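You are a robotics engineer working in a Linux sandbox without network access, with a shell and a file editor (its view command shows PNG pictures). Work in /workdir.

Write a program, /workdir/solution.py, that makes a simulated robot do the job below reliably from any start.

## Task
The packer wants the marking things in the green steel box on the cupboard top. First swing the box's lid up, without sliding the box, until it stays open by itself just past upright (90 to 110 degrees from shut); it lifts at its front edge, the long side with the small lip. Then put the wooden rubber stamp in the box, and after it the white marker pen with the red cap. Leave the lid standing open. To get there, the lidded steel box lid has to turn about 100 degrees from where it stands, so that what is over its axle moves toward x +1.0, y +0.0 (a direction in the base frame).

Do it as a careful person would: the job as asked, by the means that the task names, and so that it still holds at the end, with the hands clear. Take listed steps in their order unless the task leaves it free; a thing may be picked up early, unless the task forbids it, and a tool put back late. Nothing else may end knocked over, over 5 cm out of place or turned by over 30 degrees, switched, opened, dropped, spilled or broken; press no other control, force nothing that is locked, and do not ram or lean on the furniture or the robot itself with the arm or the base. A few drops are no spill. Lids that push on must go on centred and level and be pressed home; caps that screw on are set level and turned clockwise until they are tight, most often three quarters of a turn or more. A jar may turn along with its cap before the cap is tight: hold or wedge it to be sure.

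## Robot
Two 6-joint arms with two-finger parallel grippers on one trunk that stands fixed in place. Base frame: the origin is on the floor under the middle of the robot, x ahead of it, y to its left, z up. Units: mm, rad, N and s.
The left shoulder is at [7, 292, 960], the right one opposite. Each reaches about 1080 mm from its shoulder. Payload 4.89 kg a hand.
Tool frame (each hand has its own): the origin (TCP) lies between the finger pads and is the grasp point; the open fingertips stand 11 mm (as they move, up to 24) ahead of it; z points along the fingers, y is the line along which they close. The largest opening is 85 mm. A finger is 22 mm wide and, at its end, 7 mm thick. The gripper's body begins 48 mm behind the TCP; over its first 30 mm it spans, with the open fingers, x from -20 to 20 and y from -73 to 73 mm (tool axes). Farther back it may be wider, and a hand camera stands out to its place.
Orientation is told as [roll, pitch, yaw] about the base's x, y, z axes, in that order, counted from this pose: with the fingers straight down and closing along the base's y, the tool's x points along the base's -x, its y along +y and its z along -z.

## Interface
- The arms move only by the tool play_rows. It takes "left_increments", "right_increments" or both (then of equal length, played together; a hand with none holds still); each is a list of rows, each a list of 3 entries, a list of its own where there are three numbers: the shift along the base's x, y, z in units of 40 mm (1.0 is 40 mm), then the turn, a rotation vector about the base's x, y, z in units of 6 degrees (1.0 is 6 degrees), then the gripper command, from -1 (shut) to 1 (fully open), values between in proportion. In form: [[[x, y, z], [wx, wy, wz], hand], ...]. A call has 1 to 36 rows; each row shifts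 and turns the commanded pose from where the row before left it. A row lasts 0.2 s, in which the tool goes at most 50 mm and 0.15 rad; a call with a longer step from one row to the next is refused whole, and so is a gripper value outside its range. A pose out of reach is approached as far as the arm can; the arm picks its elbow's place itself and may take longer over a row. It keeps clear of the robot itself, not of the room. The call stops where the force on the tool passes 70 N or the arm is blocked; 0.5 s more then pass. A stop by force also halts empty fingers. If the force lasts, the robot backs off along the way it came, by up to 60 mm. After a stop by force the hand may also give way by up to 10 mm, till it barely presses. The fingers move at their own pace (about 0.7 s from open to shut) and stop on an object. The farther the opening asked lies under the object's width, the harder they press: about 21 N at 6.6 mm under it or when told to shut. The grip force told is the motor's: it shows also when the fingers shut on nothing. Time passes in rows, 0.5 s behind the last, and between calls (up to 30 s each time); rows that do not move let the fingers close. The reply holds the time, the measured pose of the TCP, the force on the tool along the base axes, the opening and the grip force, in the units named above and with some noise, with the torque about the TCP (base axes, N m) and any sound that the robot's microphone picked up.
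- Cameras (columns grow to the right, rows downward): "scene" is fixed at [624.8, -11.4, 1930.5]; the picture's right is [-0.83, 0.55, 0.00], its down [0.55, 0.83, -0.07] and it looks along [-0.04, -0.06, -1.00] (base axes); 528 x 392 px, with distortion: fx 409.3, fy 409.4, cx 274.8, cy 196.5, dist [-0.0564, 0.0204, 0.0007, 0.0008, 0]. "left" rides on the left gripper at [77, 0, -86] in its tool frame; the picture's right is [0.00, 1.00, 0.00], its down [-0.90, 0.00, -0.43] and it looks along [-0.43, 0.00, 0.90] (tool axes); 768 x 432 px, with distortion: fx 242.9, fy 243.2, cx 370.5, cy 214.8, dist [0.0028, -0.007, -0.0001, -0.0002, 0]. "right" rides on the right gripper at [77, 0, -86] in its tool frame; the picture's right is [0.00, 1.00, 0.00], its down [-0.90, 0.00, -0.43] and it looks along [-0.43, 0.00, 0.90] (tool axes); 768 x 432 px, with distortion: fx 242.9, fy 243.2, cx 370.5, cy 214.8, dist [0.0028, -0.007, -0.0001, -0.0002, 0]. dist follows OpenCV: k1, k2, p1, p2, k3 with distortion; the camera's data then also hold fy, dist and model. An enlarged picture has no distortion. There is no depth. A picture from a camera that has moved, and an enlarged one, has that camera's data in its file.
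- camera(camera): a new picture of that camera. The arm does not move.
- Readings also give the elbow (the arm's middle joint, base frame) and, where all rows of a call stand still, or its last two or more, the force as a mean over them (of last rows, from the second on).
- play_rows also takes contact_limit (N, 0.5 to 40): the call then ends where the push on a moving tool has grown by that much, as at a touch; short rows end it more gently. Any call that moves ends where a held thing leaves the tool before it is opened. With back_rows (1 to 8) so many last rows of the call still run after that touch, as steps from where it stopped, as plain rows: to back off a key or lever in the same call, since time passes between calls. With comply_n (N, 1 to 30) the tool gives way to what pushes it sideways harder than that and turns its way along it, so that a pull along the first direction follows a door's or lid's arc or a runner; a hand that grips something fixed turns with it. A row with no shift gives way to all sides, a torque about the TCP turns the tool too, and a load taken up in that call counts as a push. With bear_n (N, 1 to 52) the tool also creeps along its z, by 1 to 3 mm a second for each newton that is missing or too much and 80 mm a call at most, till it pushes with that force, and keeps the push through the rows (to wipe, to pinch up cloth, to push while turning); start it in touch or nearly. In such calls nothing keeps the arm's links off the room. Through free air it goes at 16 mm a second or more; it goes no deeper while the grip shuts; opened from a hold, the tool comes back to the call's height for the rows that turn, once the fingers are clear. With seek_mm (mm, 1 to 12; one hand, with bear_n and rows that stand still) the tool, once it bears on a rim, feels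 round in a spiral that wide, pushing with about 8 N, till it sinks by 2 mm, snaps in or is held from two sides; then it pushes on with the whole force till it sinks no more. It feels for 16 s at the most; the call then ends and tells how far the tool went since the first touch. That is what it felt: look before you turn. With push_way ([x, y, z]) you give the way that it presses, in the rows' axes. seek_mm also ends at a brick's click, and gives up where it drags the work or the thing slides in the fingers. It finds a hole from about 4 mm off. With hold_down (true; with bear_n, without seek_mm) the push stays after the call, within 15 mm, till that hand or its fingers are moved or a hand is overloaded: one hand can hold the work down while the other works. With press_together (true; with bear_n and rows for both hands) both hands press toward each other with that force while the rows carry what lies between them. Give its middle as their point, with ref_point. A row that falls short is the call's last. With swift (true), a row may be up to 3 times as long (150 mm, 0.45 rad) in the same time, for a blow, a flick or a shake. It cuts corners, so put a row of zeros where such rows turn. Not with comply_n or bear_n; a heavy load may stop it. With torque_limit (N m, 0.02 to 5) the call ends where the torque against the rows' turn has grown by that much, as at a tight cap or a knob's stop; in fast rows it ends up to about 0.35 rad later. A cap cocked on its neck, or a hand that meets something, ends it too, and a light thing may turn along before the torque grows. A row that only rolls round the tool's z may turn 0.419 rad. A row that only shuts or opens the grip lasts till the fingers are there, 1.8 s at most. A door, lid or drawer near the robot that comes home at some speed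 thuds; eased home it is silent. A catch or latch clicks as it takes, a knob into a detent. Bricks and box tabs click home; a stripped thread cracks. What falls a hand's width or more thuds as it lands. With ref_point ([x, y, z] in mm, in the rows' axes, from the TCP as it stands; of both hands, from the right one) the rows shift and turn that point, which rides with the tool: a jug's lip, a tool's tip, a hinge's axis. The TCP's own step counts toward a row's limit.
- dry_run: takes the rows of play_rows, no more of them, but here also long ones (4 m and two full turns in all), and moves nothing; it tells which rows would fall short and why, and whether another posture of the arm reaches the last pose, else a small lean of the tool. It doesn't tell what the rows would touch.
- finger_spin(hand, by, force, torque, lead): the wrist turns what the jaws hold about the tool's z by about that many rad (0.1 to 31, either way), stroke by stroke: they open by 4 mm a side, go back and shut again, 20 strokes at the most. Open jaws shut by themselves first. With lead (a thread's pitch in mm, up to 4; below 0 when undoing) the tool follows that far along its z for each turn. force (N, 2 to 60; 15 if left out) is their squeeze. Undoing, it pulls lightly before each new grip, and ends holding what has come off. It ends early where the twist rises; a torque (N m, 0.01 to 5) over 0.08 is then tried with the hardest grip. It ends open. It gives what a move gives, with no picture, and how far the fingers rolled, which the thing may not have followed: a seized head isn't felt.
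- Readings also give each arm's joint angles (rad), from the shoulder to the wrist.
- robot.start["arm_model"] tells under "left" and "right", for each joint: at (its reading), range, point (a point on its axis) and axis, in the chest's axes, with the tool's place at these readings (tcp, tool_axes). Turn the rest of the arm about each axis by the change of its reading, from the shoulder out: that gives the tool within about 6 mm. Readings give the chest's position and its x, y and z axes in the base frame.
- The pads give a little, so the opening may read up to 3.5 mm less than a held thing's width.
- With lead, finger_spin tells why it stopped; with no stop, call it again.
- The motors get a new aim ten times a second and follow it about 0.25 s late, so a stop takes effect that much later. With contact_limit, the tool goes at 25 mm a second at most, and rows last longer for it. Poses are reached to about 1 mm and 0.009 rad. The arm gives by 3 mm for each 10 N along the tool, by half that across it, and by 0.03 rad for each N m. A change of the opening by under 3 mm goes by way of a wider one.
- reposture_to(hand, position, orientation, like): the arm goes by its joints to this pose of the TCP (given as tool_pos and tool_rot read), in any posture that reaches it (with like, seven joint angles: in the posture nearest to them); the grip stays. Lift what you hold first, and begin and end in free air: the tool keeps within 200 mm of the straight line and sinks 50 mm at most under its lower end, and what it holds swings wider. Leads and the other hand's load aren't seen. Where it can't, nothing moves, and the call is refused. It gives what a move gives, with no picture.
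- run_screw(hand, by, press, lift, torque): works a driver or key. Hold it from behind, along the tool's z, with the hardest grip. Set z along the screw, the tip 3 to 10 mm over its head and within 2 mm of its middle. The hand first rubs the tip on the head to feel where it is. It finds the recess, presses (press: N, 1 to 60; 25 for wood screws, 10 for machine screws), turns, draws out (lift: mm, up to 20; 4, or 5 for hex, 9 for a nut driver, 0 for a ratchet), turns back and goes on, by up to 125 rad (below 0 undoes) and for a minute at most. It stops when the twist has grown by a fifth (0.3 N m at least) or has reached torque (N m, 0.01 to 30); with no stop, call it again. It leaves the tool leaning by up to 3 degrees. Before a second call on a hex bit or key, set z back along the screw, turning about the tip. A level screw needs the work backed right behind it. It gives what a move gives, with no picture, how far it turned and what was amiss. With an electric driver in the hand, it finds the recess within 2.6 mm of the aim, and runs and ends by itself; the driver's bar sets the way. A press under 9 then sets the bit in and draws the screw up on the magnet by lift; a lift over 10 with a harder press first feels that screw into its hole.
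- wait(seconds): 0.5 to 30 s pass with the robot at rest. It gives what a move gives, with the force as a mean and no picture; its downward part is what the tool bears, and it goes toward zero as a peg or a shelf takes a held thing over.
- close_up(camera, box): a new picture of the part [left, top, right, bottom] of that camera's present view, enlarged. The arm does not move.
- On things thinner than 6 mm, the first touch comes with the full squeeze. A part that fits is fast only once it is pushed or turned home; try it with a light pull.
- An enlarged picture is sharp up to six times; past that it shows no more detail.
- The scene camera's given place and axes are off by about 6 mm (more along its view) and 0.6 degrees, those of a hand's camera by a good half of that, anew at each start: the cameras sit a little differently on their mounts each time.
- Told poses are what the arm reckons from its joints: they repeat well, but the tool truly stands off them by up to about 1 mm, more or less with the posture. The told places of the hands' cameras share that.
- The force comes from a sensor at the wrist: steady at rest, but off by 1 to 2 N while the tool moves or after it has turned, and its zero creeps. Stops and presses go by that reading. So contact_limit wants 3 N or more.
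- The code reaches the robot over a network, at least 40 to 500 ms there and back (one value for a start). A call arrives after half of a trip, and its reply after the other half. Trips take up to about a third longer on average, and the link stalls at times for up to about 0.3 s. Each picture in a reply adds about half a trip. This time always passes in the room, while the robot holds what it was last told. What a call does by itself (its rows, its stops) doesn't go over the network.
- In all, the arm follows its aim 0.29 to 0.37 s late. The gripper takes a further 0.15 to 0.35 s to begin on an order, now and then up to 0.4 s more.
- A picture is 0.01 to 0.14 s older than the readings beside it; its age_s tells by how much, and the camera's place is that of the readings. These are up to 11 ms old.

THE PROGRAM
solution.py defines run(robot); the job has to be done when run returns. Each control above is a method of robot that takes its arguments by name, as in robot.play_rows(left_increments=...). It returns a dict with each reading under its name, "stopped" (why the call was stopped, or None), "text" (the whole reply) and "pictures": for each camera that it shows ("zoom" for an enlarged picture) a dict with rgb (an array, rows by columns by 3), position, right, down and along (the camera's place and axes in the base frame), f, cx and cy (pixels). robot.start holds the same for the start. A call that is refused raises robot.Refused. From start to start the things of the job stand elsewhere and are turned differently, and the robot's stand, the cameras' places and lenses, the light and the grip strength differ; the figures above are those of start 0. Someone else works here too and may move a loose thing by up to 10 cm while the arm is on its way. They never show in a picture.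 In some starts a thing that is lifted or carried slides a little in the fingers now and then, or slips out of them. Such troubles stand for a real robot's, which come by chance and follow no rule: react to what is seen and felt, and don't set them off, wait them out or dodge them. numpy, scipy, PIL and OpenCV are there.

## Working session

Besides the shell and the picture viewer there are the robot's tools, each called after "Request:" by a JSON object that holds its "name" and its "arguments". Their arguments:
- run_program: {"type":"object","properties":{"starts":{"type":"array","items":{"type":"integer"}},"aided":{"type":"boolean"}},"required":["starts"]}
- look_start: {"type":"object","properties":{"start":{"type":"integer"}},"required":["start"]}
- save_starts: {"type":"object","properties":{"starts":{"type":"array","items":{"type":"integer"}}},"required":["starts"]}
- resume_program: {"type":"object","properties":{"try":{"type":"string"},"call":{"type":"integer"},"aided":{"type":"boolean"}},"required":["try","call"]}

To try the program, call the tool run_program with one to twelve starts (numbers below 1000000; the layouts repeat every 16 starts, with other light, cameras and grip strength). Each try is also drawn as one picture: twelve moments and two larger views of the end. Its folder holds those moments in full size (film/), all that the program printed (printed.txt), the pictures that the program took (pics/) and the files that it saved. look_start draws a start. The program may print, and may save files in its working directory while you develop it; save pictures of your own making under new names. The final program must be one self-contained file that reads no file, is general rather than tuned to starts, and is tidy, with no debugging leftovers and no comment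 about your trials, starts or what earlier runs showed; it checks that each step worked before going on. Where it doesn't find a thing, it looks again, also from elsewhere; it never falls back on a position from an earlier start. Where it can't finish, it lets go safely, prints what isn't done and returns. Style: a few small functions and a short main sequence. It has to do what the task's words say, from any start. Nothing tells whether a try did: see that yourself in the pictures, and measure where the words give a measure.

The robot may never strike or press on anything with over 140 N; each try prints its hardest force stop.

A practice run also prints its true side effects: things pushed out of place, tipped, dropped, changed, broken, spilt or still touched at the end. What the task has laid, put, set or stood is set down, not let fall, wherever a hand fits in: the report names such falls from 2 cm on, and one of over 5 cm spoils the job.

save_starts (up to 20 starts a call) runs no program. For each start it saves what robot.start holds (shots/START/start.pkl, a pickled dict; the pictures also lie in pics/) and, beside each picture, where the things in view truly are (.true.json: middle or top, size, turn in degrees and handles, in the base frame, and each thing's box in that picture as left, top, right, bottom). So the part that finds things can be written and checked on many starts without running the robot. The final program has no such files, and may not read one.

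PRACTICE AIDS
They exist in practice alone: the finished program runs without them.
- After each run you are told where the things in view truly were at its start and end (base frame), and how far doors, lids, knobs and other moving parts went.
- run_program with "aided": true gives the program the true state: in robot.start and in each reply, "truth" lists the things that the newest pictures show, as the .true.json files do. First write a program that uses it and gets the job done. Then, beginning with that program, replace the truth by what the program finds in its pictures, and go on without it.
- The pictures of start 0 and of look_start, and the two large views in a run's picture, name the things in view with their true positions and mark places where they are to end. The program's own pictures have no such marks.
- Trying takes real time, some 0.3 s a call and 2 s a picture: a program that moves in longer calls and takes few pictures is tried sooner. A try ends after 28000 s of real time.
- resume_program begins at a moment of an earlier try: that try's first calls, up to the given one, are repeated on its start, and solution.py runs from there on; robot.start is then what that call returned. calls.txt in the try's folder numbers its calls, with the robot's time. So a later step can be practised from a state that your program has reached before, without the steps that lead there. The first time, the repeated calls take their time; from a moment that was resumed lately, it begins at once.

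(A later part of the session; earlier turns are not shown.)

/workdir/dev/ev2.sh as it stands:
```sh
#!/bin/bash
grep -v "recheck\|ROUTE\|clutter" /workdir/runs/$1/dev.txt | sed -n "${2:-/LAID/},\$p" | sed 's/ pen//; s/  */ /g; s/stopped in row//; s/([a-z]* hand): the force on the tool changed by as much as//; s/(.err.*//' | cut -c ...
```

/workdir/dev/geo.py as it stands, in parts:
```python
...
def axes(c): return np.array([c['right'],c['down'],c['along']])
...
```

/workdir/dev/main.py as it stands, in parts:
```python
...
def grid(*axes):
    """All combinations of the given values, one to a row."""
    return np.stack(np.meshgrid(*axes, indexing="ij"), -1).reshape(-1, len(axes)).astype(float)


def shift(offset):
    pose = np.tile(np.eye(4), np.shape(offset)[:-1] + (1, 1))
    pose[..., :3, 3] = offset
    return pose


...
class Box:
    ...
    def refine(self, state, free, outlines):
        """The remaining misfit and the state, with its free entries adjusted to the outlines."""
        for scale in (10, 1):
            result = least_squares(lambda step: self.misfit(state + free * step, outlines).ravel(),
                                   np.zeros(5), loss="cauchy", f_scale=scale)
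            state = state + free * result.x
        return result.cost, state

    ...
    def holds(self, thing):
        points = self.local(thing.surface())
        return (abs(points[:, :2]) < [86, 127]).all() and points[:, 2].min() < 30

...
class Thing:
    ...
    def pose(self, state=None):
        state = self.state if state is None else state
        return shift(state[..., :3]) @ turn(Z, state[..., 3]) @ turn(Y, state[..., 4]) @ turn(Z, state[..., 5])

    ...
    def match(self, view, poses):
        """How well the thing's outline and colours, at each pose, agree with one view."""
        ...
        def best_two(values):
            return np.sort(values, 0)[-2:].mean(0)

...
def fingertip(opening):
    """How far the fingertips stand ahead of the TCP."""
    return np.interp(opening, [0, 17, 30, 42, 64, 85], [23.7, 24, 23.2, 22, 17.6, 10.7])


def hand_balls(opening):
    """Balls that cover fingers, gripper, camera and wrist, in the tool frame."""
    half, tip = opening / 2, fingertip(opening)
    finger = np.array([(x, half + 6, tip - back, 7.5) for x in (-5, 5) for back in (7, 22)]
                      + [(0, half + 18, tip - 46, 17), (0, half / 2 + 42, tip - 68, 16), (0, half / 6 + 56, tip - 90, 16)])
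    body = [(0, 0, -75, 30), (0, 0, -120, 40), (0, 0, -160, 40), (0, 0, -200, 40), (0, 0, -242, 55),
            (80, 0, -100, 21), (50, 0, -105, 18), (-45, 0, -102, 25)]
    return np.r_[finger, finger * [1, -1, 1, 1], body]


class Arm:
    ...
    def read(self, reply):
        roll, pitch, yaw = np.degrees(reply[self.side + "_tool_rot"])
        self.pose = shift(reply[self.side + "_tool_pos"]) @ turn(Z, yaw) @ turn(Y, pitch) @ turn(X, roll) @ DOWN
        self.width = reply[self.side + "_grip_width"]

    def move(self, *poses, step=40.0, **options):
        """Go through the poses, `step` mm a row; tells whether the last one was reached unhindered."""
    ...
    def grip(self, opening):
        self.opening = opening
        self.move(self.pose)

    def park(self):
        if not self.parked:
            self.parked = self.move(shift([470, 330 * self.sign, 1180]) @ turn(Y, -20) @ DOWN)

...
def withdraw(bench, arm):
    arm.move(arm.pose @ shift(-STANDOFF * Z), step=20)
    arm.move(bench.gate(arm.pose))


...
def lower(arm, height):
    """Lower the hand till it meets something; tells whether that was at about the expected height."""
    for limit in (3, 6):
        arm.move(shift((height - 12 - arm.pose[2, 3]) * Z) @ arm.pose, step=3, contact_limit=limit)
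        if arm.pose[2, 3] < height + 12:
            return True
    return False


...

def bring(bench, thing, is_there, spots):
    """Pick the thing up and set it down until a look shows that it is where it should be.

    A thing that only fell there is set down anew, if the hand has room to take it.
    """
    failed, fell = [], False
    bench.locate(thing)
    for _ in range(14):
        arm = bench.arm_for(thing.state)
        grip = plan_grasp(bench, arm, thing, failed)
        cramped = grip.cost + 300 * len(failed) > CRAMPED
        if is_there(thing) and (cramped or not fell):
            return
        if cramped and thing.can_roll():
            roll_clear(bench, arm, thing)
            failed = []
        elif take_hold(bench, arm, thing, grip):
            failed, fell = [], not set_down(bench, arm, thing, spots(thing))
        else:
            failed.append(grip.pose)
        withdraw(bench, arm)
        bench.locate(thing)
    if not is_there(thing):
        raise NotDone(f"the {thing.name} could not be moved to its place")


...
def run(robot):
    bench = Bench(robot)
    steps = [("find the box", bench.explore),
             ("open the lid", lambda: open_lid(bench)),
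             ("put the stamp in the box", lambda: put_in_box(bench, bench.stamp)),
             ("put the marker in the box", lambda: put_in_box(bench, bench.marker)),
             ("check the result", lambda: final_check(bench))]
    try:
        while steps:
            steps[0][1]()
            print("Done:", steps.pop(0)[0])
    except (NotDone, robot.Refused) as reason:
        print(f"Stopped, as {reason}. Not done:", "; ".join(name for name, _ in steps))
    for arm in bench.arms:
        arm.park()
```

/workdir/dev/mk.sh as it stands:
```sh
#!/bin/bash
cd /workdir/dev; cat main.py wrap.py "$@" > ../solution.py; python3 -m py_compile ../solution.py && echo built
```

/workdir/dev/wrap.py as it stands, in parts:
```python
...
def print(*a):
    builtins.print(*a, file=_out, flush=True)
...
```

Request:
{"name": "run_program", "arguments": {"starts": [133], "aided": true}}

```text
start 133: the program ran to its end; ended at 307 s after 148 calls; force stops 0; side effects: none; picture: runs/046_start133/film.png
truly, at the start (base frame, mm): lidded steel box lid middle [748.0, 50.0, 926.0], turned to -0.0 degrees (shut 0.0, open 105.0); rubber stamp middle [802.0, -155.0, 889.0], turned 35.0 degrees; marker pen middle [750.0, 290.0, 859.0], turned -180.0 degrees
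truly, at the end (base frame, mm): lidded steel box lid middle [880.0, 50.0, 984.0], turned to 105.0 degrees (shut 0.0, open 105.0); rubber stamp middle [770.0, -21.0, 893.0], turned 28.0 degrees; cash box top [750.0, 50.0, 854.0], turned -90.0 degrees; marker pen middle [756.0, 97.0, 862.0], turned -144.0 degrees; order card middle [738.0, -320.0, 851.0], turned -86.0 degrees; measuring jug middle [778.0, -530.0, 922.0], turned -90.0 degrees
truly, parts that move: lidded steel box lid turns from 0 (shut) to 105 (open) degrees: -0 at the start, -0 to 105 on the way, 105 at the end; kitchen scale tare button slides from 0 (shut) to 2 (open) mm: -0 at the start, -0 to -0 on the way, -0 at the end; right packing cupboard door turns from 0 (shut) to 108 (open) degrees: 0 at the start, 0 to 0 on the way, 0 at the end; spray bottle trigger turns from 0 (shut) to 20 (open) degrees: -0 at the start, -0 to -0 on the way, -0 at the end; left packing cupboard door turns from 0 (shut) to 108 (open) degrees: 0 at the start, 0 to 0 on the way, 0 at the end
```

Request:
{"name": "run_program", "arguments": {"starts": [129,138,139,140,141,142,143,144,145,146], "aided": true}}

```text
start 129: the program ran to its end; ended at 331 s after 151 calls; force stops 0; side effects: none; picture: runs/047_start129/film.png
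truly, at the start (base frame, mm): lidded steel box lid middle [798.0, 0.0, 926.0], turned to -0.0 degrees (shut 0.0, open 105.0); rubber stamp middle [764.0, -188.0, 889.0], turned -176.0 degrees; marker pen middle [800.0, 240.0, 859.0], turned 180.0 degrees
truly, at the end (base frame, mm): lidded steel box lid middle [930.0, 0.0, 984.0], turned to 105.0 degrees (shut 0.0, open 105.0); rubber stamp middle [818.0, -69.0, 893.0], turned -170.0 degrees; cash box top [800.0, 0.0, 854.0], turned -90.0 degrees; marker pen middle [798.0, 43.0, 862.0], turned -135.0 degrees
truly, parts that move: lidded steel box lid turns from 0 (shut) to 105 (open) degrees: -0 at the start, -0 to 105 on the way, 105 at the end; kitchen scale tare button slides from 0 (shut) to 2 (open) mm: -0 at the start, -0 to -0 on the way, -0 at the end; right packing cupboard door turns from 0 (shut) to 108 (open) degrees: 0 at the start, 0 to 0 on the way, 0 at the end; spray bottle trigger turns from 0 (shut) to 20 (open) degrees: -0 at the start, -0 to -0 on the way, -0 at the end; left packing cupboard door turns from 0 (shut) to 108 (open) degrees: 0 at the start, 0 to 0 on the way, 0 at the end

start 138: the program ran to its end; ended at 324 s after 146 calls; force stops 0; side effects: marker pen was let fall 4 cm into its place; picture: runs/047_start138/film.png
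truly, at the start (base frame, mm): lidded steel box lid middle [748.0, -50.0, 926.0], turned to -0.0 degrees (shut 0.0, open 105.0); rubber stamp middle [714.0, -259.0, 889.0], turned 166.0 degrees; marker pen middle [750.0, 190.0, 859.0], turned 180.0 degrees
truly, at the end (base frame, mm): lidded steel box lid middle [880.0, -50.0, 984.0], turned to 105.0 degrees (shut 0.0, open 105.0); rubber stamp middle [758.0, -69.0, 870.0], turned -177.0 degrees; cash box top [750.0, -50.0, 854.0], turned -90.0 degrees; marker pen middle [752.0, -1.0, 862.0], turned -144.0 degrees; order card middle [738.0, -420.0, 851.0], turned -86.0 degrees
truly, parts that move: lidded steel box lid turns from 0 (shut) to 105 (open) degrees: -0 at the start, -0 to 105 on the way, 105 at the end; kitchen scale tare button slides from 0 (shut) to 2 (open) mm: -0 at the start, -0 to -0 on the way, -0 at the end; spray bottle trigger turns from 0 (shut) to 20 (open) degrees: -0 at the start, -0 to -0 on the way, -0 at the end; right packing cupboard door turns from 0 (shut) to 108 (open) degrees: 0 at the start, 0 to 0 on the way, 0 at the end; left packing cupboard door turns from 0 (shut) to 108 (open) degrees: 0 at the start, 0 to 0 on the way, 0 at the end

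start 139: the program ran to its end; ended at 312 s after 147 calls; force stops 0; side effects: none; picture: runs/047_start139/film.png
truly, at the start (base frame, mm): lidded steel box lid middle [798.0, 0.0, 926.0], turned to -0.0 degrees (shut 0.0, open 105.0); rubber stamp middle [834.0, -274.0, 889.0], turned -153.0 degrees; marker pen middle [800.0, 240.0, 859.0], turned 180.0 degrees
truly, at the end (base frame, mm): lidded steel box lid middle [930.0, 0.0, 984.0], turned to 105.0 degrees (shut 0.0, open 105.0); rubber stamp middle [815.0, -20.0, 876.0], turned 89.0 degrees; cash box top [800.0, 0.0, 854.0], turned -90.0 degrees; marker pen middle [776.0, 29.0, 863.0], turned 84.0 degrees
truly, parts that move: lidded steel box lid turns from 0 (shut) to 105 (open) degrees: -0 at the start, -0 to 105 on the way, 105 at the end; kitchen scale tare button slides from 0 (shut) to 2 (open) mm: -0 at the start, -0 to -0 on the way, -0 at the end; right packing cupboard door turns from 0 (shut) to 108 (open) degrees: 0 at the start, 0 to 0 on the way, 0 at the end; spray bottle trigger turns from 0 (shut) to 20 (open) degrees: -0 at the start, -0 to -0 on the way, -0 at the end; left packing cupboard door turns from 0 (shut) to 108 (open) degrees: 0 at the start, 0 to 0 on the way, 0 at the end

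start 140: the program ran to its end; ended at 376 s after 173 calls; force stops 0; side effects: none; picture: runs/047_start140/film.png
truly, at the start (base frame, mm): lidded steel box lid middle [798.0, 0.0, 926.0], turned to -0.0 degrees (shut 0.0, open 105.0); rubber stamp middle [943.0, -392.0, 889.0], turned -174.0 degrees; marker pen middle [800.0, 240.0, 859.0], turned 180.0 degrees
truly, at the end (base frame, mm): lidded steel box lid middle [930.0, 0.0, 984.0], turned to 105.0 degrees (shut 0.0, open 105.0); rubber stamp middle [801.0, -58.0, 893.0], turned -170.0 degrees; cash box top [800.0, 0.0, 854.0], turned -90.0 degrees; marker pen middle [800.0, 54.0, 864.0], turned -141.0 degrees
truly, parts that move: lidded steel box lid turns from 0 (shut) to 105 (open) degrees: -0 at the start, -0 to 105 on the way, 105 at the end; kitchen scale tare button slides from 0 (shut) to 2 (open) mm: -0 at the start, -0 to -0 on the way, -0 at the end; spray bottle trigger turns from 0 (shut) to 20 (open) degrees: -0 at the start, -0 to -0 on the way, -0 at the end; right packing cupboard door turns from 0 (shut) to 108 (open) degrees: 0 at the start, 0 to 0 on the way, 0 at the end; left packing cupboard door turns from 0 (shut) to 108 (open) degrees: 0 at the start, 0 to 0 on the way, 0 at the end

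start 141: the program ran to its end; ended at 390 s after 184 calls; force stops 0; side effects: none; picture: runs/047_start141/film.png
truly, at the start (base frame, mm): lidded steel box lid middle [748.0, 0.0, 926.0], turned to -0.0 degrees (shut 0.0, open 105.0); rubber stamp middle [945.0, -142.0, 889.0], turned -4.0 degrees; marker pen middle [750.0, 240.0, 859.0], turned -180.0 degrees
truly, at the end (base frame, mm): lidded steel box lid middle [881.0, 0.0, 984.0], turned to 105.0 degrees (shut 0.0, open 105.0); rubber stamp middle [766.0, -67.0, 893.0], turned -11.0 degrees; cash box top [751.0, 0.0, 854.0], turned -90.0 degrees; marker pen middle [752.0, 42.0, 863.0], turned -135.0 degrees; order card middle [738.0, -370.0, 851.0], turned -86.0 degrees
truly, parts that move: lidded steel box lid turns from 0 (shut) to 105 (open) degrees: -0 at the start, -0 to 105 on the way, 105 at the end; kitchen scale tare button slides from 0 (shut) to 2 (open) mm: -0 at the start, -0 to -0 on the way, -0 at the end; spray bottle trigger turns from 0 (shut) to 20 (open) degrees: -0 at the start, -0 to -0 on the way, -0 at the end; right packing cupboard door turns from 0 (shut) to 108 (open) degrees: 0 at the start, 0 to 0 on the way, 0 at the end; left packing cupboard door turns from 0 (shut) to 108 (open) degrees: 0 at the start, 0 to 0 on the way, 0 at the end

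start 142: the program ran to its end; ended at 370 s after 164 calls; force stops 0; side effects: stamp was dropped, not set down; rubber stamp was let fall 7 cm into its place; picture: runs/047_start142/film.png
truly, at the start (base frame, mm): lidded steel box lid middle [748.0, 0.0, 926.0], turned to -0.0 degrees (shut 0.0, open 105.0); rubber stamp middle [831.0, -377.0, 889.0], turned -50.0 degrees; marker pen middle [750.0, 240.0, 859.0], turned -180.0 degrees
truly, at the end (base frame, mm): lidded steel box lid middle [880.0, 0.0, 984.0], turned to 105.0 degrees (shut 0.0, open 105.0); rubber stamp middle [756.0, 4.0, 876.0], turned 100.0 degrees; cash box top [750.0, 0.0, 854.0], turned -90.0 degrees; marker pen middle [756.0, -69.0, 863.0], turned -166.0 degrees; order card middle [738.0, -370.0, 851.0], turned -86.0 degrees
truly, parts that move: lidded steel box lid turns from 0 (shut) to 105 (open) degrees: -0 at the start, -0 to 105 on the way, 105 at the end; kitchen scale tare button slides from 0 (shut) to 2 (open) mm: -0 at the start, -0 to -0 on the way, -0 at the end; right packing cupboard door turns from 0 (shut) to 108 (open) degrees: 0 at the start, 0 to 0 on the way, 0 at the end; left packing cupboard door turns from 0 (shut) to 108 (open) degrees: 0 at the start, 0 to 0 on the way, 0 at the end

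start 143: the program ran to its end; ended at 338 s after 146 calls; force stops 0; side effects: stamp was dropped, not set down; rubber stamp was let fall 7 cm into its place; picture: runs/047_start143/film.png
truly, at the start (base frame, mm): lidded steel box lid middle [748.0, -50.0, 926.0], turned to -0.0 degrees (shut 0.0, open 105.0); rubber stamp middle [822.0, -419.0, 889.0], turned 147.0 degrees; marker pen middle [750.0, 190.0, 859.0], turned -180.0 degrees
truly, at the end (base frame, mm): lidded steel box lid middle [880.0, -50.0, 984.0], turned to 105.0 degrees (shut 0.0, open 105.0); rubber stamp middle [772.0, -104.0, 870.0], turned 165.0 degrees; cash box top [750.0, -50.0, 854.0], turned -90.0 degrees; marker pen middle [751.0, -9.0, 863.0], turned -135.0 degrees; order card middle [738.0, -420.0, 851.0], turned -86.0 degrees
truly, parts that move: lidded steel box lid turns from 0 (shut) to 105 (open) degrees: -0 at the start, -0 to 105 on the way, 105 at the end; kitchen scale tare button slides from 0 (shut) to 2 (open) mm: -0 at the start, -0 to -0 on the way, -0 at the end; right packing cupboard door turns from 0 (shut) to 108 (open) degrees: 0 at the start, 0 to 0 on the way, 0 at the end; spray bottle trigger turns from 0 (shut) to 20 (open) degrees: -0 at the start, -0 to -0 on the way, -0 at the end; left packing cupboard door turns from 0 (shut) to 108 (open) degrees: 0 at the start, 0 to 0 on the way, 0 at the end

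start 144: the program ran to its end; ended at 398 s after 176 calls; force stops 0; side effects: none; picture: runs/047_start144/film.png
truly, at the start (base frame, mm): lidded steel box lid middle [798.0, -50.0, 926.0], turned to -0.0 degrees (shut 0.0, open 105.0); rubber stamp middle [853.0, -327.0, 889.0], turned -103.0 degrees; marker pen middle [800.0, 190.0, 859.0], turned -180.0 degrees
truly, at the end (base frame, mm): lidded steel box lid middle [930.0, -50.0, 984.0], turned to 105.0 degrees (shut 0.0, open 105.0); rubber stamp middle [824.0, -113.0, 870.0], turned -144.0 degrees; cash box top [800.0, -50.0, 854.0], turned -90.0 degrees; marker pen middle [802.0, 1.0, 862.0], turned -137.0 degrees
truly, parts that move: lidded steel box lid turns from 0 (shut) to 105 (open) degrees: -0 at the start, -0 to 105 on the way, 105 at the end; kitchen scale tare button slides from 0 (shut) to 2 (open) mm: -0 at the start, -0 to -0 on the way, -0 at the end; spray bottle trigger turns from 0 (shut) to 20 (open) degrees: -0 at the start, -0 to -0 on the way, -0 at the end; right packing cupboard door turns from 0 (shut) to 108 (open) degrees: 0 at the start, 0 to 0 on the way, 0 at the end; left packing cupboard door turns from 0 (shut) to 108 (open) degrees: 0 at the start, 0 to 0 on the way, 0 at the end

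start 145: the program ran to its end; ended at 352 s after 150 calls; force stops 0; side effects: none; picture: runs/047_start145/film.png
truly, at the start (base frame, mm): lidded steel box lid middle [798.0, 0.0, 926.0], turned to -0.0 degrees (shut 0.0, open 105.0); rubber stamp middle [764.0, -188.0, 889.0], turned -176.0 degrees; marker pen middle [800.0, 240.0, 859.0], turned 180.0 degrees; order card middle [788.0, -370.0, 851.0], turned -86.0 degrees
truly, at the end (base frame, mm): lidded steel box lid middle [930.0, 0.0, 984.0], turned to 105.0 degrees (shut 0.0, open 105.0); rubber stamp middle [812.0, -35.0, 870.0], turned -173.0 degrees; cash box top [800.0, 0.0, 854.0], turned -90.0 degrees; marker pen middle [799.0, 52.0, 863.0], turned -135.0 degrees
truly, parts that move: lidded steel box lid turns from 0 (shut) to 105 (open) degrees: -0 at the start, -0 to 105 on the way, 105 at the end; kitchen scale tare button slides from 0 (shut) to 2 (open) mm: -0 at the start, -0 to -0 on the way, -0 at the end; right packing cupboard door turns from 0 (shut) to 108 (open) degrees: 0 at the start, 0 to 0 on the way, 0 at the end; spray bottle trigger turns from 0 (shut) to 20 (open) degrees: -0 at the start, -0 to -0 on the way, -0 at the end; left packing cupboard door turns from 0 (shut) to 108 (open) degrees: 0 at the start, 0 to 0 on the way, 0 at the end

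start 146: the program ran to its end; ended at 351 s after 147 calls; force stops 0; side effects: none; picture: runs/047_start146/film.png
truly, at the start (base frame, mm): lidded steel box lid middle [798.0, -50.0, 926.0], turned to -0.0 degrees (shut 0.0, open 105.0); rubber stamp middle [865.0, -329.0, 889.0], turned -92.0 degrees; marker pen middle [800.0, 190.0, 859.0], turned 180.0 degrees
truly, at the end (base frame, mm): lidded steel box lid middle [930.0, -50.0, 984.0], turned to 105.0 degrees (shut 0.0, open 105.0); rubber stamp middle [804.0, -100.0, 870.0], turned 11.0 degrees; cash box top [800.0, -50.0, 854.0], turned -90.0 degrees; marker pen middle [801.0, 3.0, 864.0], turned -135.0 degrees
truly, parts that move: lidded steel box lid turns from 0 (shut) to 105 (open) degrees: -0 at the start, -0 to 105 on the way, 105 at the end; kitchen scale tare button slides from 0 (shut) to 2 (open) mm: -0 at the start, -0 to -0 on the way, -0 at the end; right packing cupboard door turns from 0 (shut) to 108 (open) degrees: 0 at the start, 0 to 0 on the way, 0 at the end; spray bottle trigger turns from 0 (shut) to 20 (open) degrees: -0 at the start, -0 to -0 on the way, -0 at the end; left packing cupboard door turns from 0 (shut) to 108 (open) degrees: 0 at the start, 0 to 0 on the way, 0 at the end
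```

```bash
cd /workdir/dev; python3 sm.py 047 | cut -c1-200; for s in 142 143; do ./ev2.sh 047_start$s "/Done: open/" | sed '/Done: put the stamp/,$d' | grep -v "PLACE\|Done\|END\|closed\|box True" | sed 's/find \(marker\|rubber stamp\) \[[^]]*\]/find/' ; echo ======; done;  ./ev2.sh 047_start138 "/Done: put the stamp/" | grep -v "PLACE\|Done\|END\|closed\|box True" | sed 's/find \(marker\|rubber stamp\) \[[^]]*\]/find/'
```

```text
047_start129 ok picks 6 swings 1 lid [105.3] calls 151 clock 330.5 SLIP-rubber SLIP-rubber SLIP-marker SLIP-marker | box moved 0 0
047_start138 ok picks 6 swings 1 lid [106.0] calls 146 clock 323.5 SLIP-rubber SLIP-rubber SLIP-marker SLIP-marker | box moved 0 0
047_start139 ok picks 6 swings 1 lid [104.8] calls 147 clock 311.6 SLIP-rubber SLIP-rubber SLIP-marker SLIP-marker | box moved 0 0
047_start140 ok picks 6 swings 1 lid [103.3] calls 173 clock 376.4 SLIP-rubber SLIP-rubber nofind nopick SLIP-marker SLIP-marker | box moved -0 0
047_start141 ok picks 8 swings 1 lid [103.5] calls 184 clock 389.7 SLIP-rubber SLIP-rubber SLIP-rubber SLIP-marker SLIP-marker | box moved 1 0
047_start142 ok picks 6 swings 1 lid [104.2] calls 164 clock 370.2 SLIP-rubber SLIP-rubber nopick SLIP-marker SLIP-marker | box moved 0 0
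047_start143 ok picks 6 swings 1 lid [105.7] calls 146 clock 337.5 SLIP-rubber SLIP-rubber SLIP-marker SLIP-marker | box moved -0 -0
047_start144 ok picks 6 swings 1 lid [105.3] calls 176 clock 397.8 SLIP-rubber SLIP-rubber nopick nopick nopick SLIP-marker SLIP-marker | box moved 0 0
047_start145 ok picks 6 swings 1 lid [104.0] calls 150 clock 352.0 SLIP-rubber SLIP-rubber SLIP-marker SLIP-marker | box moved -0 0
047_start146 ok picks 6 swings 1 lid [105.7] calls 147 clock 351.2 SLIP-rubber SLIP-rubber SLIP-marker SLIP-marker | box moved -0 0
#42 find [ 828.9 -376.6 913. -47.9 0. 0. ] err [-2.1 0.4 2. ] true [ 831. -377. 911.] tilt 0 yaw -50.0
#42 GRASP right [ 828.9 -376.6 921.5] hd -0 lean 0 open [65.3 31.3] cost 0 roll 0 0.4s
#48 picked True width 31.2 [ 829.9 -376.6 921.1] hd -0 lean 0
#50 INJECT rubber stamp [ 810.3 -271.2 951.9]
The rubber stamp slipped from the fingers; looking for it.
#51 set down [ 810.3 -271.2 951.9] hd -0 lean 0
#57 find [ 820.7 -281.3 913. -44.3 0. 0. ] err [-2.3 -0.3 2. ] true [ 823. -281. 911.] tilt 0 yaw -47.0
#57 GRASP right [ 820.7 -281.3 921.5] hd -0 lean 0 open [65.3 31.3] cost 0 roll 0 0.4s
#63 picked True width 31.2 [ 820.9 -280.1 921.3] hd 0 lean 0
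#65 INJECT rubber stamp [776.5 -93.1 983.3]
The rubber stamp slipped from the fingers; looking for it.
#66 set down [776.5 -93. 983.3] hd 0 lean 0
#72 find [746.2 28.9 867. 100. 108. 0. ] err [ 3.2 3.9 -3. ] true [743. 25. 870.] tilt 108 yaw 101.0 
#73 GRASP left [746.2 28.9 878.1] hd -80 lean 0 open [65.3 31.3] cost 19 roll 0 0.2s
#79 picked True width 31.2 [744.4 24.6 878.5] hd -80 lean 0
 #81 STOP left  14  [752.6 24.5 878.3] F [-0.2, 0.5, 0.9] w 31.2
#82 set down [752.6 24.5 878.3] hd -80 lean 0
#88 find [755.1 24.4 867. 100.4 108. 0. ] err [ 3.1 0.4 -2. ] true [752. 24. 869.] tilt 108 yaw 100.0 
#88 GRASP left [755.1 24.4 878.1] hd -80 lean 0 open [65.3 31.3] cost 19 roll 0 0.1s
======
#40 find [ 823. -421.2 912.6 147.9 0. 0. ] err [ 1. -2.2 1.6] true [ 822. -419. 911.] tilt 0 yaw 147.0
#40 GRASP right [ 823. -421.2 921. ] hd -0 lean 0 open [65.3 31.3] cost 0 roll 0 0.3s
#46 picked True width 31.2 [ 822.3 -418.6 921.5] hd 0 lean 0
#48 INJECT rubber stamp [ 781.7 -191.6 993.8]
The rubber stamp slipped from the fingers; looking for it.
#49 set down [ 781.7 -191.6 993.9] hd 0 lean 0
#55 find [ 790.7 -225.1 912.6 -20.5 0. 0. ] err [ 0.7 -2.1 1.6] true [ 790. -223. 911.] tilt 0 yaw 161
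#55 GRASP right [ 790.7 -225.1 921. ] hd 30 lean 0 open [53.3 31.3] cost 3 roll 0 0.3s
#61 picked True width 31.2 [ 790.5 -224.5 921.5] hd 30 lean 0
#63 INJECT rubber stamp [ 775. -140.1 973.5]
The rubber stamp slipped from the fingers; looking for it.
#64 set down [ 775. -140.1 973.5] hd 30 lean 0
#70 find [803.6 -88.1 866.6 43.7 90. 90. ] err [ 3.6 -3.1 -3.4] true [800. -85. 870.] tilt 89 yaw 136.
#70 GRASP right [791.4 -92.1 885.9] hd 44 lean 34 open [43.3 31.3] cost 179 roll -16 0.2s
 #74 STOP right  21  [793. -87. 885.9] F [-0.1, 0.4, 0.4] w 42.8
#76 picked True width 31.6 [793. -87. 886.] hd 44 lean 34
 #78 STOP right  13  [771.9 -87.5 885.9] F [-0.3, 0.4, 1.2] w 31.6
#79 set down [771.9 -87.5 885.9] hd 74 lean 34
#85 find [782.9 -84.3 866.6 74.1 90. 90. ] err [ 4.9 -1.3 -3.4] true [778. -83. 870.] tilt 89 yaw 165.
#85 GRASP right [778.3 -83. 883. ] hd 74 lean 16 open [53.3 31.3] cost 55 roll -16 0.2s
======
#91 find [ 689.4 187. 859.5 -180.5 90. 0. ] err [-2.1 -3.5 0.5] true [750. 190. 859.] tilt 0 yaw 180.0 
#91 GRASP left [744.4 186.5 876.1] hd -0 lean 10 open [51. 17.] cost 2 roll 0 0.2s
#97 picked True width 16.9 [745.4 188.6 876.1] hd -0 lean 10
#99 INJECT marker [749.2 25.8 949.8]
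The marker slipped from the fingers; looking for it.
#100 set down [749.2 25.8 949.8] hd -30 lean 10
#106 find [693. 7.5 859.5 169.1 90. 0. ] err [ 1.4 -0.6 -2.5] true [749. -3. 862.] tilt 145 yaw 169.0 
#106 GRASP left [735.2 -0.7 878.5] hd -11 lean 0 open [51. 17.] cost 37 roll 0 0.1s
#112 picked True width 17.7 [734.9 3.3 878.1] hd -11 lean 0
#114 INJECT marker [736.4 2.8 942.3]
The marker slipped from the fingers; looking for it.
#115 set down [736.4 2.8 942.3] hd -11 lean 0
#121 find [705.4 53.3 859.5 155.4 90. 0. ] err [-0.4 -4. -2.5] true [759. 33. 862.] tilt 36 yaw 159.0 
#121 GRASP left [770.5 20.3 880.5] hd -25 lean 8 open [39. 17.] cost 139 roll 8 0.1s
#127 picked True width 16.9 [767.8 21.8 881.5] hd -25 lean 8
 #129 STOP left  13  [765.6 3.4 881.1] F [0.2, -0.2, 1.0] w 16.9
#130 set down [765.6 3.4 881.1] hd 35 lean 8
#137 find [ 706.1 -38.8 859.5 -144.3 90. 0. ] err [ 1.6 -3.7 -2.5] true [752. -1. 862.] tilt 54 yaw -144.0 
#137 GRASP right [765.4 3.8 878.5] hd 36 lean 0 open [51. 17.] cost 38 roll 0 0.1s
#141 find [760.9 -49.5 866.5 91.2 90. 90. ] err [ 4.9 -2.5 -3.5] true [756. -47. 870.] tilt 89 yaw -17
calls 146 clock 323.5
```

```bash
cd /workdir/dev; ls ../runs/047_start142; cat > drops2.py <<'E'
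import glob,re,numpy as np
num=lambda s:[float(x) for x in re.findall(r'-?\d+\.?\d*',s)]
for f in sorted(glob.glob('/workdir/runs/04[4-7]_start*/dev.txt')):
    L=open(f).read().split('\n'); bx=None
    for i,l in enumerate(L):
        if ' box True' in l and bx is None: bx=np.array(num(l.split('[')[1])[:2]+[850])
        if 'slipped' in l:
            p=np.array(num(L[i+1].split('[')[1].split(']')[0]))-bx; t=None
            for j in range(i+2,i+8):
                if 'find' in L[j] and 'true [' in L[j]: t=np.array(num(L[j].split('true [')[1].split(']')[0]))-bx; break
            if t is not None and abs(t[0])<84 and abs(t[1])<120:
                nxt=[]
                for m in L[j:]:
                    if 'Done' in m or 'slipped' in m: nxt.append(m[:14]); break
                    if 'picked' in m or 'set down' in m: nxt.append(m.split()[1][:4]+str((np.array(num(m.split('[')[1].split(']')[0]))-bx).round()))
                    if 'ROUTE' in m: nxt.append('top'+m.split('top z')[1].split()[0])
                print(f.split('/')[3],l.split()[1],'inj' if 'INJ' in L[i-1] else 'REAL',p.round(),'->',t.round(),*nxt)
E
python3 drops2.py
```

```text
calls.txt
dev.txt
film
film.png
pics
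printed.txt
solution.py
044_start128 rubber inj [  28. -111.  153.] -> [53. 16. 20.] Done: put the 
044_start128 marker inj [-4. 83. 98.] -> [ 8. 56. 12.] pick[ 8. 56. 29.] top63 set[ 0. 42. 29.] Done: put the 
045_start130 rubber inj [  31. -107.  152.] -> [55. -7. 20.] Done: put the 
045_start130 marker inj [-1. 86. 98.] -> [ 5. 63. 14.] pick[ 6. 62. 28.] top63 The marker pen
045_start130 marker inj [ 6. 62. 58.] -> [ 6. 62. 14.] pick[ 4. 63. 28.] top62 set[ 0. 43. 28.] Done: put the 
045_start132 rubber inj [-21. -94. 143.] -> [-27. -13.  20.] pick[-26. -12.  33.] top66 set[-17.  -8.  33.] Done: put the 
045_start133 rubber inj [ 25. -88. 132.] -> [51. 20. 20.] Done: put the 
045_start133 marker inj [-1. 68. 98.] -> [13. 55. 14.] pick[-1. 47. 28.] top63 set[-8. 40. 28.] Done: put the 
045_start134 marker inj [-5. 85. 90.] -> [10. 70. 13.] pick[ 4. 64. 30.] top63 set[-2. 48. 30.] Done: put the 
045_start135 marker inj [16. 89. 92.] -> [18. 65. 13.] pick[13. 62. 29.] top65 The marker pen
045_start135 marker inj [13. 62. 57.] -> [18. 66. 13.] pick[12. 64. 29.] top65 set[-2. 51. 29.] Done: put the 
045_start137 rubber inj [ 22. -85. 132.] -> [-38. -12.  20.] pick[-36. -13.  28.] top62 The rubber sta
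045_start137 rubber inj [-34. -12.  62.] -> [-39. -12.  20.] pick[-38. -13.  27.] top62 set[-34. -12.  28.] Done: put the 
046_start133 rubber inj [ 25. -88. 133.] -> [ 37. -66.  65.] pick[ 38. -64.  68.] top102 The rubber sta
046_start133 rubber inj [ 20. -67. 106.] -> [ 23. -67.  65.] pick[ 24. -68.  70.] top104 set[ 20. -69.  70.] Done: put the 
046_start133 marker inj [-1. 86. 98.] -> [11. 58. 12.] pick[10. 57. 28.] top63 The marker pen
046_start133 marker inj [ 4. 50. 62.] -> [11. 57. 12.] pick[ 9. 55. 28.] top63 set[ 4. 49. 28.] Done: put the 
047_start138 rubber inj [ 22. -86. 134.] -> [11.  5. 20.] pick[12.  2. 28.] top62 set[ 8.  3. 28.] Done: put the 
047_start138 marker inj [  0.  79. 100.] -> [ 0. 50. 12.] pick[-14.  56.  28.] top92 The marker pen
047_start138 marker inj [-12.  56.  92.] -> [10. 86. 12.] pick[19. 75. 32.] top95 set[17. 56. 31.] Done: put the 
047_start139 rubber inj [ 24. -89. 133.] -> [53. -8. 20.] pick[ 52. -49.  74.] top107 set[ 16. -49.  75.] Done: put the 
047_start140 marker inj [ 2. 73. 89.] -> [15. 68. 14.] pick[10. 65. 30.] top65 set[-4. 50. 30.] Done: put the 
047_start142 rubber inj [ 27. -93. 133.] -> [-6. 25. 20.] pick[-5. 25. 28.] top61 set[ 3. 24. 28.] Done: put the 
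047_start143 rubber inj [ 23. -88. 124.] -> [ 48. -33.  20.] pick[ 41. -35.  36.] top70 set[ 20. -36.  36.] Done: put the 
047_start145 rubber inj [  11. -115.   88.] -> [ -3. -20.  20.] pick[ -2. -22.  27.] top63 set[ 11. -18.  38.] Done: put the 
047_start146 marker inj [-1. 84. 89.] -> [14. 68. 14.] pick[10. 68. 30.] top64 The marker pen
047_start146 marker inj [10. 68. 60.] -> [14. 70. 14.] pick[10. 68. 29.] top64 set[-0. 50. 29.] Done: put the 
```

```bash
cd /workdir/dev; for s in 144 140; do ./ev2.sh 047_start$s "/Done: open/" | sed '/Done: put the stamp/,$d' | grep -v "PLACE\|Done\|END\|box True" | sed 's/find \(marker\|rubber stamp\) \[[^]]*\]/find/' ; echo ======; done; ./ev2.sh 047_start141 "/slipped/" | sed '/Done: put the stamp/,$d' | grep  "picked\|slipped\|INJ\|set down\|GRASP"; cat ../runs/047_start141/printed.txt | head
```

```text
#40 find [ 852.3 -327.1 913.6 75.9 0. 0. ] err [-0.7 -0.1 2.6] true [ 853. -327. 911.] tilt 0 yaw -103
#40 GRASP right [ 852.3 -327.1 922. ] hd -0 lean 0 open [65.3 31.3] cost 0 roll 0 0.4s
 closed 30.4 [ 851.6 -325.5 922.5]
#46 picked True width 30.4 [ 851.6 -325.5 922.5] hd 0 lean 0
#48 INJECT rubber stamp [ 838.7 -242.4 953. ]
The rubber stamp slipped from the fingers; looking for it.
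#49 set down [ 838.7 -242.4 953. ] hd 0 lean 0
#55 find [ 842.1 -261.9 913.6 76.9 0. 0. ] err [-1.9 -0.9 2.6] true [ 844. -261. 911.] tilt 0 yaw -102
#55 GRASP right [ 842.1 -261.9 922. ] hd -0 lean 0 open [65.3 31.3] cost 0 roll 0 0.4s
 closed 31.3 [ 840.6 -261.7 923.3]
#61 picked True width 31.3 [ 840.6 -261.7 923.3] hd -0 lean 0
#63 INJECT rubber stamp [ 833.2 -211.8 993.8]
The rubber stamp slipped from the fingers; looking for it.
#64 set down [ 833.2 -211.8 993.8] hd -0 lean 0
#70 find [ 933.6 -282.7 867.6 -32. 90. 90. ] err [ 10.6 -4.7 -12.4] true [ 923. -278. 880.] tilt 74 yaw
#70 GRASP right [ 932.3 -281.9 876.2] hd -32 lean 10 open [65.3 31.3] cost 42 roll 0 0.1s
 #75 STOP right  21  [ 931.6 -280. 885.9] F [0.5, -0.6, 1.3] w 65.5
#75 picked False width 65.5 [ 931.6 -280. 885.9] hd -32 lean 10
#81 find [ 934.4 -277.7 867.6 -29.2 90. 90. ] err [ 10.4 0.3 -12.4] true [ 924. -278. 880.] tilt 74 ya
#81 GRASP right [ 933.1 -277. 876.2] hd 151 lean 10 open [65.3 31.3] cost 73 roll 0 0.1s
#85 picked False width 65.2 [ 921.7 -269.7 955.8] hd 151 lean 10
#91 find [ 931.4 -277.2 869.7 -34.9 73.8 90. ] err [ 7.4 0.8 -10.3] true [ 924. -278. 880.] tilt 74 ya
#91 GRASP right [ 920.6 -274. 881.9] hd -35 lean 43 open [65.3 31.3] cost 107 roll 16 0.1s
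#94 picked False width 65.2 [ 868. -260.3 941.7] hd -35 lean 43
#100 find [ 931.8 -276.3 869.8 -32.2 72.3 90. ] err [ 7.8 1.7 -10.2] true [ 924. -278. 880.] tilt 74 y
#100 GRASP right [ 918.1 -271.6 881.2] hd 148 lean 52 open [65.3 31.3] cost 161 roll -16 0.1s
 #105 STOP right  21  [ 913.3 -273.6 883.7] F [-0.1, -0.1, 0.0] w 65.2
 closed 31.3 [ 913.1 -273.7 883.8]
#107 picked True width 31.3 [ 913.1 -273.7 883.8] hd 148 lean 52
#110 set down [ 823.1 -117.7 890.3] hd 133 lean 52
#116 find [ 839.6 -130.1 867.6 -52.3 90. 90. ] err [ 2.6 0.9 -2.4] true [ 837. -131. 870.] tilt 89 yaw
#116 GRASP right [ 831.9 -124. 883.9] hd -52 lean 31 open [53.3 31.3] cost 49 roll 8 0.2s
======
#42 find [ 944.3 -393.8 911.6 185.7 0. 0. ] err [ 1.3 -1.8 0.6] true [ 943. -392. 911.] tilt 0 yaw -17
#42 GRASP right [ 942.8 -393.8 919.9] hd -0 lean 10 open [65.3 31.3] cost 2 roll 0 0.3s
 closed 31.1 [ 942.7 -394.4 919.8]
#48 picked True width 31.1 [ 942.7 -394.4 919.8] hd -0 lean 10
#50 INJECT rubber stamp [ 905.4 -297.1 950.6]
The rubber stamp slipped from the fingers; looking for it.
#51 set down [ 905.4 -297.1 950.7] hd -0 lean 10
#57 find [ 921.8 -325. 911.6 0.1 0. 0. ] err [-1.2 -1. 0.6] true [ 923. -324. 911.] tilt 0 yaw 178.0 
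#57 GRASP right [ 920.4 -325. 919.9] hd -0 lean 10 open [65.3 31.3] cost 2 roll 0 0.2s
 closed 31.1 [ 921.4 -325.1 920. ]
#63 picked True width 31.1 [ 921.4 -325.1 920. ] hd -0 lean 10
#65 INJECT rubber stamp [ 889. -245.5 950.9]
The rubber stamp slipped from the fingers; looking for it.
#66 set down [ 889. -245.5 950.9] hd -0 lean 10
#72 find None None 
#86 find [ 877.6 -273.4 865.6 182. 108. 0. ] err [ 6.6 -0.4 -51.4] true [ 871. -273. 917.] tilt 26 yaw
#86 GRASP right [ 877.6 -273.4 874.1] hd 2 lean 0 open [65.3 31.3] cost 0 roll 0 0.1s
 #91 STOP right  20  [ 877.5 -273.4 884.1] F [0.2, 0.3, 1.2] w 65.2
#91 picked False width 65.2 [ 877.5 -273.4 884.1] hd 2 lean 0
#97 find [ 882.6 -272.5 904.6 -178.6 45. 90. ] err [ 11.6 0.5 -12.4] true [ 871. -273. 917.] tilt 25 ya
#97 GRASP right [ 877.2 -272.6 911.1] hd 1 lean 40 open [65.3 31.3] cost 45 roll 0 0.1s
 closed 30.8 [ 876.6 -272.5 911. ]
#103 picked True width 30.8 [ 876.6 -272.5 911. ] hd 1 lean 40
 #105 STOP right  12  [794.1 -58.8 914.8] F [0.7, -0.1, 0.0] w 30.4
#106 set down [794.1 -58.8 914.8] hd 1 lean 40
#112 find [802.5 -58.6 911.6 189. 0. 0. ] err [ 1.5 -0.6 -3.4] true [801. -58. 915.] tilt 0 yaw -170.0
#112 GRASP right [802.5 -58.6 920.1] hd -0 lean 0 open [65.3 31.3] cost 0 roll 0 0.4s
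======
The rubber stamp slipped from the fingers; looking for it.
#30 set down [ 847.4 -181.4 951.2] hd -0 lean 20
#36 GRASP right [ 854.6 -176. 921.2] hd -0 lean 0 open [65.3 31.3] cost 0 roll 0 0.5s
#42 picked True width 31.2 [ 855.5 -176.1 921.3] hd -0 lean 0
#44 INJECT rubber stamp [ 841.8 -182.4 950.8]
The rubber stamp slipped from the fingers; looking for it.
#45 set down [ 841.8 -182.4 950.8] hd -0 lean 0
#51 GRASP right [ 855.4 -178.4 921.2] hd -0 lean 0 open [65.3 31.3] cost 0 roll 0 0.5s
#57 picked True width 31.2 [ 855.5 -178.8 921.3] hd -0 lean 0
The rubber stamp slipped from the fingers; looking for it.
#59 set down [ 787.4 -208.9 950.6] hd -0 lean 0
#65 GRASP right [ 804.1 -197.3 921.2] hd -0 lean 0 open [65.3 31.3] cost 0 roll 0 0.6s
#71 picked True width 31.2 [ 804.2 -197.4 920.8] hd -0 lean 0
#74 set down [ 787.8 -208.8 920.7] hd -0 lean 0
#80 GRASP right [ 788.2 -209.2 921.2] hd -0 lean 0 open [65.3 31.3] cost 0 roll 0 0.4s
#106 GRASP right [ 787.8 -208.8 921.4] hd -0 lean 0 open [65.3 31.3] cost 0 roll 0 0.4s
#112 picked True width 31.2 [ 788.1 -208.6 921.5] hd 0 lean 0
#115 set down [765.5 -68.2 928. ] hd 0 lean 0
#121 GRASP right [767.8 -66.2 921.4] hd -0 lean 0 open [65.3 31.3] cost 0 roll 0 0.4s
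```

```bash
cd /workdir/dev; cp main.py main_v8.py; python3 - <<'E'
s=open('main.py').read()
s=s.replace("shift((height - 12 - arm.pose[2, 3]) * Z)","shift((height - 30 - arm.pose[2, 3]) * Z)")
s=s.replace('''def bring(bench, thing, is_there, spots):''','''def let_go(bench, arm):
    """Set down on the spot whatever the hand still holds."""
    if arm.opening == 0 and arm.width > 4:
        lower(arm, bench.top + 50)
        arm.grip(arm.width + 20)
        withdraw(bench, arm)


def bring(bench, thing, is_there, spots):''')
s=s.replace('''    for arm in bench.arms:
        arm.park()
''','''    for arm in bench.arms:
        let_go(bench, arm)
        arm.park()
''') if s.endswith('''    for arm in bench.arms:
        arm.park()
''') else 1/0
open('main.py','w').write(s)
E
diff main_v8.py main.py
cat > refuse.py <<'E'

# ---- test: a call is refused in the middle of the stamp's carry
_route = plan_route
def plan_route(bench, arm, *a):
    arm.move(*_route(bench, arm, *a)[:3], step=20)
    PX.play_rows(**{arm.side + '_increments': [[[9, 0, 0], [0, 0, 0], -1]]})
E
./mk.sh refuse.py; awk 'length>120' main.py | wc -l; awk '{print length}' main.py | sort -n | tail -1; wc -l main.py
```

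```text
746c746
<         arm.move(shift((height - 12 - arm.pose[2, 3]) * Z) @ arm.pose, step=3, contact_limit=limit)
---
>         arm.move(shift((height - 30 - arm.pose[2, 3]) * Z) @ arm.pose, step=3, contact_limit=limit)
770a771,778
> def let_go(bench, arm):
>     """Set down on the spot whatever the hand still holds."""
>     if arm.opening == 0 and arm.width > 4:
>         lower(arm, bench.top + 50)
>         arm.grip(arm.width + 20)
>         withdraw(bench, arm)
> 
> 
883a892
>         let_go(bench, arm)
built
8
125
893 main.py
```

Request:
{"name": "run_program", "arguments": {"starts": [130], "aided": true}}

```text
start 130: the program ran to its end; ended at 108 s after 54 calls; force stops 0; side effects: none; picture: runs/048_start130/film.png
truly, at the start (base frame, mm): lidded steel box lid middle [798.0, -50.0, 926.0], turned to -0.0 degrees (shut 0.0, open 105.0); rubber stamp middle [865.0, -329.0, 889.0], turned -92.0 degrees; marker pen middle [800.0, 190.0, 859.0], turned -180.0 degrees
truly, at the end (base frame, mm): lidded steel box lid middle [930.0, -50.0, 984.0], turned to 105.0 degrees (shut 0.0, open 105.0); rubber stamp middle [857.0, -295.0, 889.0], turned -92.0 degrees; cash box top [800.0, -50.0, 854.0], turned -90.0 degrees; marker pen middle [800.0, 190.0, 859.0], turned -180.0 degrees
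truly, parts that move: lidded steel box lid turns from 0 (shut) to 105 (open) degrees: -0 at the start, -0 to 105 on the way, 105 at the end; kitchen scale tare button slides from 0 (shut) to 2 (open) mm: -0 at the start, -0 to -0 on the way, -0 at the end; right packing cupboard door turns from 0 (shut) to 108 (open) degrees: 0 at the start, 0 to 0 on the way, 0 at the end
```

```bash
cd /workdir/dev; tail -4 ../runs/048_start130/dev.txt | cut -c1-200; awk 'length>120{print NR": "$0}' main.py
```

```text
   #48 STOP right stopped in row 12 (right hand): the force on the tool changed by as much as [ 855.4 -295.5  920.9] F [-0.1, 0.7, 1.0] w 31.2
   #49 STOP right stopped in row 3 (right hand): the force on the tool changed by as much as  [ 855.4 -295.5  920.9] F [-0.3, -0.3, 1.1] w 31.2
END {'rubber stamp': ([857.0, -295.0, 889.0], 0), 'marker pen': ([800.0, 190.0, 859.0], 0)}
calls 53 clock 107.9
147:     pairs = np.concatenate([[np.linspace(a, b, 6) + side * brighter for side in (1, -1)] for a, b, brighter in edges], 1)
211:         outlines = [(view, pixels[np.arange(150) * len(pixels) // 150]) for view, pixels in outlines if len(pixels) > 150]
214:         fits = [self.refine(np.r_[self.state[:4], angle], np.array([1, 1, with_height, 1, with_lid and angle > 0]), outlines)
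350:             scores = best_two([self.match(view, poses) for view in views]) * (0.88 + 0.12 * np.exp(-(off_rest / 5) ** 2))
400:                       + [(0, half + 18, tip - 46, 17), (0, half / 2 + 42, tip - 68, 16), (0, half / 6 + 56, tip - 90, 16)])
533:         standing = ndimage.binary_opening(votes <= (axes[2] < 90), np.ones((4, 4, 1))).cumprod(2)  # shade misleads low down
566:         return shift(np.stack([np.minimum(0, self.box.state[0] + 100 - x) - 120, 0 * x, self.top + 240 - z], -1)) @ poses
624:         tips = np.concatenate([grid((-11, 11), (-gap / 2 - 7, gap / 2 + 7), [fingertip(gap)]) for gap in (opening, width)])
```

```bash
cd /workdir/dev; python3 - <<'E'
s=open('main.py').read()
def rep(a,b):
    global s
    assert s.count(a)==1,a
    s=s.replace(a,b)
rep('''    pairs = np.concatenate([[np.linspace(a, b, 6) + side * brighter for side in (1, -1)] for a, b, brighter in edges], 1)
''','''    pairs = np.concatenate([[np.linspace(a, b, 6) + side * brighter for side in (1, -1)]
                            for a, b, brighter in edges], 1)
''')
rep('''        outlines = [(view, pixels[np.arange(150) * len(pixels) // 150]) for view, pixels in outlines if len(pixels) > 150]
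''','''        outlines = [(view, pixels[np.arange(150) * len(pixels) // 150])
                    for view, pixels in outlines if len(pixels) > 150]
''')
rep('''        fits = [self.refine(np.r_[self.state[:4], angle], np.array([1, 1, with_height, 1, with_lid and angle > 0]), outlines)
''','''        fits = [self.refine(np.r_[self.state[:4], angle], np.r_[1, 1, with_height, 1, with_lid and angle > 0], outlines)
''')
rep('''            scores = best_two([self.match(view, poses) for view in views]) * (0.88 + 0.12 * np.exp(-(off_rest / 5) ** 2))
''','''            scores = best_two([self.match(view, poses) for view in views])
            scores *= 0.88 + 0.12 * np.exp(-(off_rest / 5) ** 2)
''')
rep('''    finger = np.array([(x, half + 6, tip - back, 7.5) for x in (-5, 5) for back in (7, 22)]
                      + [(0, half + 18, tip - 46, 17), (0, half / 2 + 42, tip - 68, 16), (0, half / 6 + 56, tip - 90, 16)])
''','''    pad = [(x, half + 6, tip - back, 7.5) for x in (-5, 5) for back in (7, 22)]
    links = [(0, half + 18, tip - 46, 17), (0, half / 2 + 42, tip - 68, 16), (0, half / 6 + 56, tip - 90, 16)]
    finger = np.array(pad + links)
''')
rep('''        standing = ndimage.binary_opening(votes <= (axes[2] < 90), np.ones((4, 4, 1))).cumprod(2)  # shade misleads low down
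''','''        doubtful = votes <= (axes[2] < 90)  # low down, shade can mislead one view
        standing = ndimage.binary_opening(doubtful, np.ones((4, 4, 1))).cumprod(2)
''')
rep('''        return shift(np.stack([np.minimum(0, self.box.state[0] + 100 - x) - 120, 0 * x, self.top + 240 - z], -1)) @ poses
''','''        back = 120 + np.maximum(x - self.box.state[0] - 100, 0)
        return shift(np.stack([-back, 0 * x, self.top + 240 - z], -1)) @ poses
''')
rep('''        tips = np.concatenate([grid((-11, 11), (-gap / 2 - 7, gap / 2 + 7), [fingertip(gap)]) for gap in (opening, width)])
''','''        tips = np.concatenate([grid((-11, 11), (-gap / 2 - 7, gap / 2 + 7), [fingertip(gap)])
                               for gap in (opening, width)])
''')
open('main.py','w').write(s)
import ast,re
t=ast.parse(s)
names=[n.id for n in ast.walk(t) if isinstance(n,ast.Name)]+[n.attr for n in ast.walk(t) if isinstance(n,ast.Attribute)]
for n in ast.walk(t):
    if isinstance(n,(ast.FunctionDef,ast.ClassDef)) and n.name not in names and not n.name.startswith('__'): print('unused',n.name)
    if isinstance(n,(ast.Import,ast.ImportFrom)):
        for a in n.names:
            if (a.asname or a.name) not in names: print('unused import',a.name)
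for n in t.body:
    if isinstance(n,ast.Assign):
        for x in ast.walk(n.targets[0]):
            if isinstance(x,ast.Name) and names.count(x.id)<2: print('unused const',x.id)
print([ (n.name,n.end_lineno-n.lineno+1) for n in ast.walk(t) if isinstance(n,ast.FunctionDef) and n.end_lineno-n.lineno>19])
E
awk 'length>120' main.py | wc -l; grep -n "truth\|open(\|pickle" main.py; OMP_NUM_THREADS=1 python3 t7.py | head -3; cp main.py ../solution.py; cp main.py main_v9.py
```

```text
unused run
[('bring', 24), ('search', 24)]
0
242:    def is_open(self):
868:        if seen and box.is_open():
881:    if not (seen and box.is_open() and box.holds(bench.stamp)):
rubber stamp from [ -36. -188.   70.] goal [ 20. -70.  73.] hd -0 crossing [  20. -137.   71.] minx -36.0 top 73.0 15 0.1s
marker pen from [ -0. 240.  26.] goal [ 1. 39. 30.] hd -45 crossing [ 10. 140.  72.] minx -0.0 top 74.0 27 0.1s
rubber stamp from [ -36. -259.   70.] goal [ 20. -70.  73.] hd -0 crossing [  20. -139.   72.] minx -36.0 top 73.0 19 0.1s
```

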